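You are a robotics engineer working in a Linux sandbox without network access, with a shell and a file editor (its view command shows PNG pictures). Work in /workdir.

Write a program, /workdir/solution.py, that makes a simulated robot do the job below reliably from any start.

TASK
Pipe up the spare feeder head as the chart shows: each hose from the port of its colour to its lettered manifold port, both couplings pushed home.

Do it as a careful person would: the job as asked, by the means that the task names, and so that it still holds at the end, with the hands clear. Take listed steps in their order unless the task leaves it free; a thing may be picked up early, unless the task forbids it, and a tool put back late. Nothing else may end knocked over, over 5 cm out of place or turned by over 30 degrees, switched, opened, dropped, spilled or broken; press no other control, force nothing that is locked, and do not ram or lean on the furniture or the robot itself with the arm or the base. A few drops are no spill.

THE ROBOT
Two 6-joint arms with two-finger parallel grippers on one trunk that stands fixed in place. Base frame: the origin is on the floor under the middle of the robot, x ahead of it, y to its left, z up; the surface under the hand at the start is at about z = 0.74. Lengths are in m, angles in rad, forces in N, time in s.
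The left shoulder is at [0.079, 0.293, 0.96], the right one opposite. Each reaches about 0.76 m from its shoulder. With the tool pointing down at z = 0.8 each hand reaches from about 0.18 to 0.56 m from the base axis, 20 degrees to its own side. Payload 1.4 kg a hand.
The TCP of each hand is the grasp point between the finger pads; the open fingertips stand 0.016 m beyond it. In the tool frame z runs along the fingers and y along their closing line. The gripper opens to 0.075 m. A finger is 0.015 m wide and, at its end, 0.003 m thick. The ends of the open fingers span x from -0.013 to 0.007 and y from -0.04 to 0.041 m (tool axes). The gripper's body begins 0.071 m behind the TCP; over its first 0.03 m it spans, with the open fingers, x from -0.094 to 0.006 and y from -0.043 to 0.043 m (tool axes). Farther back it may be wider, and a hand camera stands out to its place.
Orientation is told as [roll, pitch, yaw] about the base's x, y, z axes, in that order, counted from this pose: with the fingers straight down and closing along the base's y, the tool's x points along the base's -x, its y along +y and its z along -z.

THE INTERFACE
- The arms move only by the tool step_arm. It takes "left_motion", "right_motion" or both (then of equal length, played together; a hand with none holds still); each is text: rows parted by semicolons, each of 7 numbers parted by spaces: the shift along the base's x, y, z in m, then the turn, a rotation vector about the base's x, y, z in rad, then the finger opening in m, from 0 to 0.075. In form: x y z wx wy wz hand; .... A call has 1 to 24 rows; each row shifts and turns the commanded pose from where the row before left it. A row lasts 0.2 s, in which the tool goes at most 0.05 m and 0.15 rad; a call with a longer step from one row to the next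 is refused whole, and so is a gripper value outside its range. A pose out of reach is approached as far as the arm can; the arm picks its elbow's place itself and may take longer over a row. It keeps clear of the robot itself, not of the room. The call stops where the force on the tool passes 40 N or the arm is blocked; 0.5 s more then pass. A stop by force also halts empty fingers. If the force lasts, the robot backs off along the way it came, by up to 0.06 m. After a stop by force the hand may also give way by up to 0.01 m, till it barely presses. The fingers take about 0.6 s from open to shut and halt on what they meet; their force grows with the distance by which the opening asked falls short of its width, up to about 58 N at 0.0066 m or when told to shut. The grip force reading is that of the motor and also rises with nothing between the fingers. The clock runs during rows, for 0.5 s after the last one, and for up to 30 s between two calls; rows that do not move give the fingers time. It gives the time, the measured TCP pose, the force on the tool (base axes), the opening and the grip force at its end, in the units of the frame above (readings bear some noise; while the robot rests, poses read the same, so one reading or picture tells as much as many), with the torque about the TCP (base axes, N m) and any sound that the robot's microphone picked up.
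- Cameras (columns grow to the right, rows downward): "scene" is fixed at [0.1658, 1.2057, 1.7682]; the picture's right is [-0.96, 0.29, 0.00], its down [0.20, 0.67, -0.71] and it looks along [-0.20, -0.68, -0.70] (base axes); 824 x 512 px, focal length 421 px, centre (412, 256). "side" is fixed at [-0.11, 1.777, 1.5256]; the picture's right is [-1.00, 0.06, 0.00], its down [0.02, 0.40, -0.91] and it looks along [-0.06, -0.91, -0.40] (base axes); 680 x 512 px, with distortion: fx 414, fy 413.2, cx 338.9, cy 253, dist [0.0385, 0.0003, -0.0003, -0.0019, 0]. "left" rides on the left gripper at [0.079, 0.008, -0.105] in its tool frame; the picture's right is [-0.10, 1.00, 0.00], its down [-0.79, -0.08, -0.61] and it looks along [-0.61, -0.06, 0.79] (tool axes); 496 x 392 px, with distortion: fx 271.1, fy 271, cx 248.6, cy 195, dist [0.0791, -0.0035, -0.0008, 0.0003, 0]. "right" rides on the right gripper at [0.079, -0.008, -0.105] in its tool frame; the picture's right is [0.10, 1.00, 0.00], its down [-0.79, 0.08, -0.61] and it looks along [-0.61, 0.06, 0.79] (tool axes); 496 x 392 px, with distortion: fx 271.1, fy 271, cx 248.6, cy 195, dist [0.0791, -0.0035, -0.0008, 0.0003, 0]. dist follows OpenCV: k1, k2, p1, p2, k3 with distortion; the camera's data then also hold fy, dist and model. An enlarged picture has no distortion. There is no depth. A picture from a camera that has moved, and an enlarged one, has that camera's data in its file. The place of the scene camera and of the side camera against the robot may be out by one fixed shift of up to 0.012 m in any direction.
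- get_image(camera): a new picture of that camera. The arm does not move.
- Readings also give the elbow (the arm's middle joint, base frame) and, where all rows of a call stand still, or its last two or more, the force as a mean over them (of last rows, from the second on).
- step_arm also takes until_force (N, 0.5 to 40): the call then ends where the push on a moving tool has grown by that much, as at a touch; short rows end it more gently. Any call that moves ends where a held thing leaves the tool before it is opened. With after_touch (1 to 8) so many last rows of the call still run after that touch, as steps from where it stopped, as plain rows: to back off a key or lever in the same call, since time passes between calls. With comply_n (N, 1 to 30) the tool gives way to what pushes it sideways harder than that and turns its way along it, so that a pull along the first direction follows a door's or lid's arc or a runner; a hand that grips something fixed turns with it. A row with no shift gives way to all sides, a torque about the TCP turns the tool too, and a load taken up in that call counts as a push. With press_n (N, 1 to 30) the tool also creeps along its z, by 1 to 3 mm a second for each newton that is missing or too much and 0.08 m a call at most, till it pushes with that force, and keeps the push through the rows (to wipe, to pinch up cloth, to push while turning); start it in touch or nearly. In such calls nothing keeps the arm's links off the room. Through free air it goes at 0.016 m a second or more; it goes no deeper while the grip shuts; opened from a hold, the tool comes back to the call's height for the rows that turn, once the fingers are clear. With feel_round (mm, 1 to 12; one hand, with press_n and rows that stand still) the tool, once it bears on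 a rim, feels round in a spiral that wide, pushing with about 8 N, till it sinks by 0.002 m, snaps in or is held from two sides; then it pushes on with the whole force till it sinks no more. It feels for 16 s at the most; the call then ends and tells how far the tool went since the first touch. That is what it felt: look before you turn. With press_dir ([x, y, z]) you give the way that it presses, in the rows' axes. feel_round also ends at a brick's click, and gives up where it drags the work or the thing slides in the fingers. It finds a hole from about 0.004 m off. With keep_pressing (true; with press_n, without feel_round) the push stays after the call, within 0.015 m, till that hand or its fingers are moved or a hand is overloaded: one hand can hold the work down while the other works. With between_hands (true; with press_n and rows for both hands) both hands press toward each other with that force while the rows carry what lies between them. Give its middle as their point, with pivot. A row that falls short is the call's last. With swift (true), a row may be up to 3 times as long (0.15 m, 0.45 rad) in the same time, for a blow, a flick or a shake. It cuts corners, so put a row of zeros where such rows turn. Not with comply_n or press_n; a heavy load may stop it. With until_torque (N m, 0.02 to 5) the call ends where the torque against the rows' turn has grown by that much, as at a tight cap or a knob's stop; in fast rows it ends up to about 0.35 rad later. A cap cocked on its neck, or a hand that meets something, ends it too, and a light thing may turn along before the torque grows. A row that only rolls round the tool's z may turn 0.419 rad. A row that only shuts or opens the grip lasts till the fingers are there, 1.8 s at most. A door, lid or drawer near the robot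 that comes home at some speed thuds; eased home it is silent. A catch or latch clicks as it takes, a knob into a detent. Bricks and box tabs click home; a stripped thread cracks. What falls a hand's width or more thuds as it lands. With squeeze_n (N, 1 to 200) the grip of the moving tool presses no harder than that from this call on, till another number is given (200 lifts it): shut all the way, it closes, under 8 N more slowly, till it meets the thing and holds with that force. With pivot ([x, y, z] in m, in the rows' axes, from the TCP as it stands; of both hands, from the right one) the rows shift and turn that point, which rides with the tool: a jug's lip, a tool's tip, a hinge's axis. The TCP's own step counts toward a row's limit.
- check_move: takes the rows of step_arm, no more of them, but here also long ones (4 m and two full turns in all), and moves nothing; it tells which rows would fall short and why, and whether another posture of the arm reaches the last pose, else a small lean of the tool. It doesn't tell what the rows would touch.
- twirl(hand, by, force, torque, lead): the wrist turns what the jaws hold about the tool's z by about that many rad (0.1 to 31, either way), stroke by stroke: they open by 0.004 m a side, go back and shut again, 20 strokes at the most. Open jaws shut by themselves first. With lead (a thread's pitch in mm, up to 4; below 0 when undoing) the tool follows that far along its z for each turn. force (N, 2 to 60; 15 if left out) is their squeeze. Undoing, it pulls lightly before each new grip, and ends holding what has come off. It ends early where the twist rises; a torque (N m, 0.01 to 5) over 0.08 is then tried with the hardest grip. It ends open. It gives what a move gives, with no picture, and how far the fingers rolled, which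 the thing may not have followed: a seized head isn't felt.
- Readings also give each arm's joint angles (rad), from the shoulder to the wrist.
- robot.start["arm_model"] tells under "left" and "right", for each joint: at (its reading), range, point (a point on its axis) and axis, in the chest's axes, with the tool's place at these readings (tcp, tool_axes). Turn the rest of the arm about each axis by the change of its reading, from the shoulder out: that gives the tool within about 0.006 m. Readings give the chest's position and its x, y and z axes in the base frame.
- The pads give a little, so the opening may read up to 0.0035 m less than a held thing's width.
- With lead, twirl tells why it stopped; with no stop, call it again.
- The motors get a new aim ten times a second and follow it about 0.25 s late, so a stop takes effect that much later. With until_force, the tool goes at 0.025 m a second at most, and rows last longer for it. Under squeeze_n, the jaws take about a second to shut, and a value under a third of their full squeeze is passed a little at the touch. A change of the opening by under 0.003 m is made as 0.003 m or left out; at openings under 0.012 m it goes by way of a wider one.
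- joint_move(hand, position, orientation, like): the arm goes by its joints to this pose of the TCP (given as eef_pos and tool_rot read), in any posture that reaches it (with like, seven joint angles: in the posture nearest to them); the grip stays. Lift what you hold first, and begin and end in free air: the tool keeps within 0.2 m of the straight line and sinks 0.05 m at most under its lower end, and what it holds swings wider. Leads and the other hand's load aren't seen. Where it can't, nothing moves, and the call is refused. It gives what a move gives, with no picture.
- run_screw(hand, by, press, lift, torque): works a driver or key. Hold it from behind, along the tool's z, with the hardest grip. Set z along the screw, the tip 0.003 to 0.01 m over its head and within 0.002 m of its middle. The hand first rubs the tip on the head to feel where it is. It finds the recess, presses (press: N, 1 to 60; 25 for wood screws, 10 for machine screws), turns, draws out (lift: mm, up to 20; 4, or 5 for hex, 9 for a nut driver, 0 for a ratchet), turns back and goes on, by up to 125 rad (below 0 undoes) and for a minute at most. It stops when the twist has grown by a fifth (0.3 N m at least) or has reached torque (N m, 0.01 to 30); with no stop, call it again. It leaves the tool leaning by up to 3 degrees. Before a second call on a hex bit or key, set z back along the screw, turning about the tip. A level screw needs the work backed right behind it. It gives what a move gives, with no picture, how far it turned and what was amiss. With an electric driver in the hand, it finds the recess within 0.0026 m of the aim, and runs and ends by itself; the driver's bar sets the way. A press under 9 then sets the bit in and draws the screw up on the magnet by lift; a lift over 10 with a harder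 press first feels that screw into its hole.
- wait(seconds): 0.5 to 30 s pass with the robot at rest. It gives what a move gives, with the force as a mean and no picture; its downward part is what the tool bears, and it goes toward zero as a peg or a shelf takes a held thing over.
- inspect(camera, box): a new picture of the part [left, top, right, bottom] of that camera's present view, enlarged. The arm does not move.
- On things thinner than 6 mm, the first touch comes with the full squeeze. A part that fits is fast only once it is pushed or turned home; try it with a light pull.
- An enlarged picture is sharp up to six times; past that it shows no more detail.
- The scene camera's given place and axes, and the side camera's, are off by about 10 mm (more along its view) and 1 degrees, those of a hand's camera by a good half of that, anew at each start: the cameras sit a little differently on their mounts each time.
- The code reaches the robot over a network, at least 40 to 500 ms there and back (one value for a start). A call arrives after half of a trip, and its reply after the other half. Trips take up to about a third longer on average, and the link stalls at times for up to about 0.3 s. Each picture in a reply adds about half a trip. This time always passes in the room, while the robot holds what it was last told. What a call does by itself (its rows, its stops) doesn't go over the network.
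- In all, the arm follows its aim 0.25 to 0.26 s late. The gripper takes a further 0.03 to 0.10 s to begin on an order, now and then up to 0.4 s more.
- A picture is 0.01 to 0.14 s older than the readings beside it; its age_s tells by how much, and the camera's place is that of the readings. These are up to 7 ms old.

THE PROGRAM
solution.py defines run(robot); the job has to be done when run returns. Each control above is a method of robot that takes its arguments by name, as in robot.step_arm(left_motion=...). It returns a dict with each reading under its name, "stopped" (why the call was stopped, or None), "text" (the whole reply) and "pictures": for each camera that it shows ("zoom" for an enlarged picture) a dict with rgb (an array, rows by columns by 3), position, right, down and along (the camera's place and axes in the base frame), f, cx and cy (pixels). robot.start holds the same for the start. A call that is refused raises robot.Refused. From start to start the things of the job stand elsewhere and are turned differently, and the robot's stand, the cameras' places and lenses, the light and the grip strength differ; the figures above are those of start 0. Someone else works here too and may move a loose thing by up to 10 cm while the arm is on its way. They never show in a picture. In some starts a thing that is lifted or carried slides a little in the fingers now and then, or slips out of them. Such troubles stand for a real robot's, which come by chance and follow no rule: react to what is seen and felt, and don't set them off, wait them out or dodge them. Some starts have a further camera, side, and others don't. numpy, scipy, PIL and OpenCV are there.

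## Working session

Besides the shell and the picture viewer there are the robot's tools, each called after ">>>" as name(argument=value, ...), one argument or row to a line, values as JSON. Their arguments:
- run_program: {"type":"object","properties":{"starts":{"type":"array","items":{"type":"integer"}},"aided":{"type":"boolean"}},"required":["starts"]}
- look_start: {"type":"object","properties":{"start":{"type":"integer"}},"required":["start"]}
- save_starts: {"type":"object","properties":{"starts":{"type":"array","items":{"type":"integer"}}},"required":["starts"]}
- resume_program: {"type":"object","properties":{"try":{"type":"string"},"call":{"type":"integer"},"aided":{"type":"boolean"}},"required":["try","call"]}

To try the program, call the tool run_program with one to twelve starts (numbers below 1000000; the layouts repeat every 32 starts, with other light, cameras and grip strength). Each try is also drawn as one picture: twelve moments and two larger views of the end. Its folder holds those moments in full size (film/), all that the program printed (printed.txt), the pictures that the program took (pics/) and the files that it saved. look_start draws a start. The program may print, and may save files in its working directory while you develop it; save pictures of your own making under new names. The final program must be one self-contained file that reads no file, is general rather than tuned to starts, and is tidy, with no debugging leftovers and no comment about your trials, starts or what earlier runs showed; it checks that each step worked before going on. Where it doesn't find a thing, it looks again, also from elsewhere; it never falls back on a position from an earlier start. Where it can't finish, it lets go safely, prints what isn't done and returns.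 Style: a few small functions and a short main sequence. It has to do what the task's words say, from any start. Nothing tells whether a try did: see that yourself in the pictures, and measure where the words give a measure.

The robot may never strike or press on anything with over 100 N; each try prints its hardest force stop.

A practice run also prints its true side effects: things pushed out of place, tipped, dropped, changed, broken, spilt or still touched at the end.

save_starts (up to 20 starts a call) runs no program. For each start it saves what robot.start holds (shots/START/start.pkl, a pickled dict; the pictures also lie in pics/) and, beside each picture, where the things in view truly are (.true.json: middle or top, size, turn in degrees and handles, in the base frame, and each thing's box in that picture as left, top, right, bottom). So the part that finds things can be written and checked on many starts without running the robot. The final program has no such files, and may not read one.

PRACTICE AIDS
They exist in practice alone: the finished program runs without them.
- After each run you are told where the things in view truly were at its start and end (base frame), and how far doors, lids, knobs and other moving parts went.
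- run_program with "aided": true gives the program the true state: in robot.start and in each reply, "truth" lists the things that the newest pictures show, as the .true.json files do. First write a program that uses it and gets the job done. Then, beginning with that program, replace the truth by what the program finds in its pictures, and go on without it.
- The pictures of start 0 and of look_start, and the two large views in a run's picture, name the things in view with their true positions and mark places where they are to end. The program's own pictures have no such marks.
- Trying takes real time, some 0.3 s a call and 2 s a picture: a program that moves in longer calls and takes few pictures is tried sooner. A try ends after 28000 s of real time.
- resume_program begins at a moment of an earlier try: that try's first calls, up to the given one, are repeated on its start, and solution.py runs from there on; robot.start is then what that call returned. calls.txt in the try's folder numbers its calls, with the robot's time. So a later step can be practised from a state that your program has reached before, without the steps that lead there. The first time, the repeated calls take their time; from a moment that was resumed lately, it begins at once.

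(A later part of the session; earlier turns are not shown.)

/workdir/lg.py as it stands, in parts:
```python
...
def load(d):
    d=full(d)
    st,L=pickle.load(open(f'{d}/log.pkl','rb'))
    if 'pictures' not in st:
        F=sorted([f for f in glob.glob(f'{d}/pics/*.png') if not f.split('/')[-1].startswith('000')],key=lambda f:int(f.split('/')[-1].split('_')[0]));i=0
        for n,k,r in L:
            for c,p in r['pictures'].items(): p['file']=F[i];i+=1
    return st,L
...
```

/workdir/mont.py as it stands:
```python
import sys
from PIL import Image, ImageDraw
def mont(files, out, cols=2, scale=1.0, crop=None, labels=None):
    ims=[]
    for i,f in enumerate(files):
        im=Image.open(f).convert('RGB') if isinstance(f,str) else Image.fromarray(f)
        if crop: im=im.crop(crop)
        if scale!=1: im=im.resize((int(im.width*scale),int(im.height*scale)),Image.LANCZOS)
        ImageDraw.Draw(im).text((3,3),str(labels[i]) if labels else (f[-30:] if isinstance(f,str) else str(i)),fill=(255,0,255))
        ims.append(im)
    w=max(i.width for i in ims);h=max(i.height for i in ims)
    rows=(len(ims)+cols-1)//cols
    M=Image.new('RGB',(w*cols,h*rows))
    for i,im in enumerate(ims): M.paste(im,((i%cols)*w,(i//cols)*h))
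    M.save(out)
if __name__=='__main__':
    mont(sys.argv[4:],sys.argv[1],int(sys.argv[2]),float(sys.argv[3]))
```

```bash
cd /workdir; for s in 0 18 14; do grep -v -e cand -e sighting runs/026_start$s/dbg.txt | sed 's/stopped in row//; s/(left hand)//' | cut -c1-150; done
```

```text
[23] RIGHT-END 2 left cost 0.12 s 0.025 at [0.424 0.527] hd -8 z [ 0.5   0.   -0.87] plugs True
[25] touch [0.3134 0.0664] 5 0.001 [-1.1  0.3  2.4] [-0.3 -0.2 -0.3] [ 0.7 -1.   3. ]  8 : the force on the tool changed by as much
[27] touch [0.3134 0.0664] 5 0.002 [-0.4 -0.8  2.6] [-0.7  0.8 -0.3] [-0.3 -0.5  2.6]  5 : the force on the tool changed by as much
[29] touch [0.3134 0.0664] 8 0.002 [0.3 0.9 2.4] [-0.2 -0.4  0.2] [ 0.4 -1.6  1.4]  6 : the force on the tool changed by as much
[31] touch [ 0.3816 -0.0348] 5 0.001 [0.6 0.2 2.8] [0.5 0.6 0.3] [-0.2 -0.3  2.6]  11 : the force on the tool changed by as muc
[33] touch [ 0.3816 -0.0348] 5 0.002 [-0.3  0.3  3.1] [-1.9  0.9  0.2] [ 0.5 -0.3  2.8]  6 : the force on the tool changed by as much
[36] touch [0.4217 0.5272] 5 0.001 [-0.7  0.5  0.5] [-0.5 -0.3  0.8] [-1.  -0.1  3.2]  10 : the force on the tool changed by as muc
[42] P 7 0 True h(-174 -95 12) c(-65 -18 8 h16 t90) c(-44 -131 40 h1 t89)
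[47] P 7 1 True h(-178 -87 11) c(-82 18 8 h28 t90) c(-44 -131 40 h0 t90)
[52] P 7 2 True h(-176 -86 12) c(-76 15 8 h26 t90) c(-44 -132 41 h0 t90)
[57] P 7 3 True h(-176 -95 11) c(-70 -13 8 h18 t90) c(-44 -131 39 h-1 t89)
[62] P 7 4 True h(-173 -86 11) c(-62 -4 8 h18 t90) c(-45 -131 39 h0 t90)
[67] P 7 5 True h(-169 -86 12) c(-57 -6 8 h17 t90) c(-43 -132 41 h-1 t90)
[72] P 7 6 True h(-181 -85 11) c(-88 26 8 h31 t90) c(-45 -128 39 h0 t89)
[77] P 5 0 True h(-173 -1 11) c(-58 62 8 h10 t90) c(-45 -36 39 h0 t90)
[82] P 5 1 True h(-175 6 12) c(-67 90 8 h19 t90) c(-44 -36 40 h0 t90)
[87] P 5 2 True h(-180 11 11) c(-86 122 8 h30 t90) c(-46 -37 40 h-1 t90)
[91] P 5 3 True h(-171 -1 12) c(-55 56 8 h8 t90) c(-43 -36 40 h0 t90)
[96] P 5 4 True h(-174 5 12) c(-61 82 8 h15 t90) c(-45 -36 40 h-1 t90)
[101] P 5 5 True h(-175 10 11) c(-66 99 8 h20 t90) c(-45 -37 39 h-1 t90)
[106] P 5 6 True h(-179 11 11) c(-87 125 8 h32 t90) c(-44 -36 40 h0 t89)
[109] real 563 cpu 9
[21] RIGHT-END 2 left cost 0.12 s 0.025 at [0.43 0.52] hd -7 z [ 0.5   0.   -0.87] plugs True
[23] touch [0.3228 0.0692] 5 0.001 [ 0.2  0.5 -0.4] [-0.6  0.4  1. ] [0.1 0.2 3.1]  12 : the force on the tool changed by as muc
[25] touch [0.3228 0.0692] 5 0.002 [-0.7 -0.1 -0.1] [-0.7  0.9  0.8] [-0.7  0.4  3.4]  7 : the force on the tool changed by as much
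[27] touch [0.3228 0.0692] 8 0.002 [ 0.3  1.3 -0.5] [-0.2 -0.4  0.9] [-0.7  0.   3.3]  6 : the force on the tool changed by as much
[29] touch [ 0.3926 -0.031 ] 5 0.001 [-0.3 -1.8 -0.4] [-0.7  1.3  0.2] [-0.4 -1.1  2.2]  14 : the force on the tool changed by as muc
[31] touch [ 0.3926 -0.031 ] 5 0.002 [ 0.8  2.1 -0.3] [ 0.2  0.3 -0.6] [ 0.8 -1.1  2.5]  7 : the force on the tool changed by as much
[34] touch [0.4283 0.5203] 5 0.001 [-0.6 -0.1  0.8] [ 0.  -0.2  0.5] [-0.5  1.4  3. ]  12 : the force on the tool changed by as muc
[40] P 7 0 True h(-188 -97 12) c(-75 -25 8 h14 t90) c(-60 -134 44 h1 t91)
[45] P 7 1 True h(-190 -90 12) c(-90 11 8 h27 t90) c(-59 -137 44 h1 t91)
[50] P 7 2 True h(-194 -88 11) c(-105 30 8 h34 t90) c(-59 -136 45 h1 t91)
[55] P 7 3 True h(-189 -96 11) c(-83 -8 8 h23 t90) c(-58 -136 42 h1 t91)
[60] P 7 4 True h(-191 -88 12) c(-91 15 8 h27 t90) c(-59 -135 46 h0 t91)
[65] P 7 5 True h(-187 -88 12) c(-82 9 8 h25 t90) c(-57 -137 44 h0 t91)
[70] P 7 6 True h(-194 -86 11) c(-105 32 8 h35 t90) c(-59 -134 45 h1 t91)
[75] P 5 0 True h(-192 1 12) c(-87 94 8 h24 t90) c(-61 -43 45 h0 t91)
[80] P 5 1 True h(-158 70 17) c(-47 211 13 h43 t80) c(-60 -42 44 h0 t91)
[85] P 5 2 True h(-196 13 11) c(-104 129 8 h32 t90) c(-61 -41 42 h0 t91)
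[89] P 5 3 True h(-169 47 15) c(-49 156 11 h27 t80) c(-60 -42 41 h0 t91)
[94] P 5 4 True h(-191 26 12) c(-97 150 9 h36 t90) c(-61 -41 43 h0 t91)
[99] P 5 5 True h(-198 5 11) c(-109 121 8 h33 t90) c(-60 -43 42 h0 t91)
[104] P 5 6 True h(-196 10 11) c(-104 126 8 h32 t90) c(-61 -41 44 h1 t92)
[107] real 524 cpu 9
[21] LEFT-END 2 left cost 0.12 s 0.025 at [0.407 0.36 ] hd -10 z [ 0.5   0.   -0.87] plugs True
[23] touch [0.3209 0.0675] 5 0.001 [-0.7 -0.5  1.6] [-1.  -0.5  1.5] [-1.3  1.1  1.9]  10 : the force on the tool changed by as muc
[25] touch [0.3209 0.0675] 5 0.002 [ 1.2 -0.1  1.6] [-0.7  0.6  1.7] [-0.8  0.   3.2]  5 : the force on the tool changed by as much
[27] touch [0.3209 0.0675] 8 0.002 [-0.1 -0.3  1.4] [-1.2  0.1  0.6] [-1.5 -0.6  1.2]  6 : the force on the tool changed by as much
[29] touch [ 0.391  -0.0324] 5 0.001 [0.  0.3 2.7] [-0.6  1.3  0.4] [-1.   1.6  1.8]  10 : the force on the tool changed by as muc
[31] touch [ 0.391  -0.0324] 5 0.002 [-1.2 -0.9  3.1] [0.  0.1 1.1] [-0.3  0.7  3. ]  6 : the force on the tool changed by as much
[33] touch [0.4049 0.3603] 5 0.001 [ 0.2  0.7 -0.7] [-0.9  0.6  0.3] [-1.8 -0.6  3.3]  12 : the force on the tool changed by as muc
[39] P 7 0 True h(-177 -161 12) c(-53 -134 42 h0 t90) c(-57 -184 8 h5 t90)
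[44] P 7 1 True h(-177 -153 12) c(-52 -134 40 h0 t90) c(-58 -167 8 h9 t90)
[49] P 7 2 True h(-179 -151 12) c(-54 -135 40 h-1 t90) c(-60 -155 8 h13 t90)
[54] P 7 3 True h(-179 -162 12) c(-54 -134 39 h0 t90) c(-58 -190 8 h3 t90)
[59] P 7 4 True h(-178 -153 12) c(-53 -133 42 h0 t90) c(-58 -164 8 h9 t90)
[64] P 7 5 True h(-186 -151 11) c(-56 -135 38 h0 t90) c(-72 -197 8 h-5 t90)
[69] P 7 6 True h(-176 -154 12) c(-54 -133 41 h1 t90) c(-60 -134 8 h23 t90)
[74] P 5 0 True h(-180 -65 12) c(-56 -38 42 h0 t90) c(-59 -92 8 h4 t90)
[79] P 5 1 True h(-179 -61 13) c(-53 -40 43 h0 t90) c(-60 -83 8 h5 t90)
[84] P 5 2 True h(-178 -56 13) c(-56 -41 42 h0 t90) c(-64 -31 8 h25 t90)
[88] P 5 3 True h(-181 -74 12) c(-55 -40 41 h0 t90) c(-60 -116 8 h-2 t90)
[93] P 5 4 True h(-179 -62 13) c(-55 -40 42 h0 t90) c(-59 -78 8 h8 t90)
[98] P 5 5 True h(-181 -57 12) c(-56 -40 40 h0 t90) c(-62 -72 8 h8 t90)
[103] P 5 6 True h(-175 -58 12) c(-54 -38 39 h1 t90) c(-58 -37 8 h23 t90)
[106] real 524 cpu 9
```

```bash
cd /workdir
python - <<'E'
from lg import *
st,L=load('024')
for col,rg,hy in (('green',range(63,75),.083),('red',range(413,449),.262),('blue',range(563,577),.172),('blue',range(603,618),-.057)):
    out=[]
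    for i in rg:
        n,k,r=L[i-1]
        if n!='step_arm': continue
        T=[t for t in r.get('truth') or [] if t['name']==col+' coupling' and t['centre'][2]>0.77]
        T=sorted(T,key=lambda t:abs(t['centre'][1]-hy))
        if T: t=T[0]; out.append('%d:%.0f,%.0f,%.0f h%d t%d F%.0f'%(i,(t['centre'][0]-.467)*1000+14,(t['centre'][1]-hy)*1000,(t['centre'][2]-.78)*1000,(t['yaw']+270)%360-180,t['tilt'],-r['left_force'][0]))
    print(col,' | '.join(out))
E
grep -e " at \[" -e " push " runs/024_start0/dbg.txt | grep -v -e find -e close | awk -F'[][]' '($2>413 && $2<449)||($2>600)' | cut -c1-70
```

```text
green 63:-6,-2,-1 h0 t90 F1 | 64:-1,-1,-1 h0 t91 F1 | 65:1,-1,-2 h0 t91 F2 | 66:1,-1,-1 h0 t90 F2 | 67:2,-1,-1 h0 t90 F6 | 68:3,-1,0 h0 t91 F5 | 69:4,-1,0 h0 t90 F6 | 70:8,-1,0 h0 t91 F8 | 71:8,-1,0 h0 t90 F11 | 72:9,-1,0 h0 t90 F13 | 73:9,0,0 h0 t90 F16 | 74:14,-1,0 h0 t91 F13
red 413:-31,-1,-1 h0 t90 F2 | 415:-5,0,-2 h0 t90 F2 | 416:-0,1,-3 h0 t90 F-0 | 417:-0,1,-3 h0 t90 F2 | 418:-0,1,-3 h0 t90 F5 | 419:-0,1,-3 h0 t90 F7 | 420:-0,1,-3 h0 t90 F10 | 421:-0,1,-3 h0 t90 F14 | 422:-0,1,-4 h0 t90 F1 | 423:-41,1,-3 h0 t91 F-2 | 424:-28,0,0 h0 t91 F1 | 426:-5,0,-4 h0 t91 F1 | 427:-0,1,-3 h0 t90 F2 | 428:-0,1,-4 h0 t90 F3 | 429:-0,1,-4 h0 t89 F5 | 430:-0,1,-4 h0 t89 F8 | 431:-0,1,-4 h0 t89 F11 | 432:-0,1,-4 h0 t89 F13 | 433:-1,1,-4 h0 t90 F0 | 434:-41,2,-3 h0 t91 F-1 | 435:-27,0,-1 h0 t91 F1 | 437:-5,0,0 h0 t91 F2 | 438:-0,0,-1 h0 t90 F1 | 439:2,0,0 h0 t90 F2 | 440:2,0,0 h0 t90 F4 | 441:2,0,0 h0 t90 F6 | 442:3,0,0 h0 t90 F5 | 443:5,0,0 h0 t90 F9 | 444:7,0,0 h0 t90 F8 | 445:8,0,0 h0 t90 F11 | 446:9,0,0 h0 t90 F13 | 447:9,0,0 h0 t90 F17 | 448:14,0,0 h0 t90 F12
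blue 563:-4,0,-2 h-1 t90 F2 | 564:1,0,-1 h-1 t91 F2 | 565:1,0,-2 h-1 t90 F4 | 566:1,0,-2 h0 t90 F6 | 567:3,1,0 h0 t91 F5 | 568:5,1,0 h0 t91 F8 | 569:5,1,0 h0 t91 F8 | 570:7,1,0 h0 t91 F7 | 571:8,1,0 h0 t91 F10 | 572:8,1,0 h0 t91 F12 | 573:9,1,0 h0 t90 F13 | 574:9,1,0 h0 t90 F14 | 575:10,1,0 h0 t90 F12 | 576:14,0,0 h0 t89 F11
blue 603:-6,-1,-2 h0 t90 F1 | 604:-1,0,-2 h0 t90 F1 | 605:1,-1,-1 h0 t91 F1 | 606:1,-1,-1 h0 t90 F4 | 607:3,0,0 h0 t91 F6 | 608:4,0,0 h0 t91 F7 | 609:5,0,0 h0 t91 F6 | 610:5,0,0 h0 t91 F8 | 611:8,0,0 h0 t91 F8 | 612:8,0,0 h0 t90 F9 | 613:9,0,0 h0 t91 F10 | 614:9,0,0 h0 t90 F10 | 615:9,0,0 h-1 t90 F14 | 616:10,0,0 h-1 t90 F14 | 617:14,0,0 h0 t91 F12
[416] at [-3.8  1.1 -1.2] 
[417] push 0 tip [-3.4  1.2 -1.1] depth -3.4 [-2.   0.1  0.1] None Fal
[418] push 3 tip [-2.5  1.4 -0.7] depth -3.3 [-5.1 -0.2  0.8] None Fal
[419] push 6 tip [-1.8  0.7 -0.3] depth -3.4 [-7.3  0.8 -1. ] None Fal
[420] push 9 tip [-0.5  1.5  0.3] depth -2.9 [-9.8  1.   2.1] None Fal
[421] push 12 tip [0.5 1.9 0.6] depth -2.8 [-14.1   1.1   2.4] None Fa
[427] at [-3.2  1.1 -1.6] 
[428] push 0 tip [-3.3  0.8 -2.5] depth -3.3 [-2.7 -1.1 -0.2] None Fal
[429] push 3 tip [-2.2  1.1 -1.6] depth -3.0 [-5.3  0.1 -0.6] None Fal
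[430] push 6 tip [-1.4  1.4 -1.3] depth -3.0 [-7.9 -0.4  2. ] None Fal
[431] push 9 tip [-0.4  1.5 -0.5] depth -2.8 [-10.6   1.2   1.7] None 
[432] push 12 tip [0.4 1.  0.1] depth -2.8 [-12.7   1.4   0. ] None Fa
[438] at [-3.7 -0.2  1.1] 
[439] push 0 tip [-1.8  0.4  1.5] depth -1.8 [-1.8 -0.6 -0.6] None Fal
[440] push 0 tip [-1.8  0.3  1.2] depth -1.8 [-4.5  0.6  5.5] None Fal
[441] push 3 tip [-0.5  0.9  1.8] depth -1.3 [-6.1 -0.2  5. ] None Fal
[442] push 6 tip [1.8 0.9 3.4] depth 0.2 [-5.3  0.3 -3.3] None False 
[443] push 6 tip [2.8 1.1 2.8] depth 1.2 [-8.7  1.2  0.8] None False 
[444] push 9 tip [6.7 1.3 4. ] depth 4.3 [-7.9  0.6 -4.1] None False 
[445] push 9 tip [7.6 0.7 3.5] depth 5.2 [-10.6   1.6   1.2] None Fals
[446] push 12 tip [8.8 0.9 4. ] depth 5.5 [-12.6   1.4  -0.9] None Fal
[447] push 15 tip [10.3  1.6  4.4] depth 6.3 [-16.6   2.3  -0.2] None 
[448] push 19 tip [14.8  1.4  5.4] depth 10.7 [-12.    0.9  -4. ] None
[604] at [-3.2 -0.1 -0.5] 
[605] push 0 tip [-0.7  0.1  1.1] depth -0.7 [-1.3  2.2  0. ] None Fal
[606] push 0 tip [0.  0.5 0.2] depth 0.0 [-3.8  2.6  1.6] None False 
[607] push 3 tip [2.5 1.2 1.7] depth 1.7 [-5.5  3.3  1.3] None False 
[608] push 3 tip [3.1 1.4 1.8] depth 2.3 [-6.6  1.5  1.6] None False 
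[609] push 6 tip [5.6 1.6 2.3] depth 4.0 [-5.7 -0.3  3.8] None False 
[610] push 6 tip [5.9 2.  2.1] depth 4.3 [-8.1  1.6  1.5] None False 
[611] push 9 tip [9.1 1.9 3. ] depth 6.7 [-8.   2.3 -3.3] None False 
[612] push 9 tip [10.3  2.3  3.1] depth 7.8 [-9.3 -0.2  4. ] None Fals
[613] push 9 tip [10.4  2.4  3.1] depth 8.0 [-9.9  2.2  1.7] None Fals
[614] push 12 tip [11.8  2.9  3.9] depth 8.5 [-10.5  -0.9   1.8] None 
[615] push 15 tip [13.   3.7  4.3] depth 8.9 [-14.1  -1.2   0.7] None 
[616] push 19 tip [13.4  3.5  4.3] depth 9.3 [-13.8   0.6  -3.2] None 
[617] push 23 tip [16.9  3.2  4.1] depth 12.9 [-12.1   2.2  -4.3] None
```

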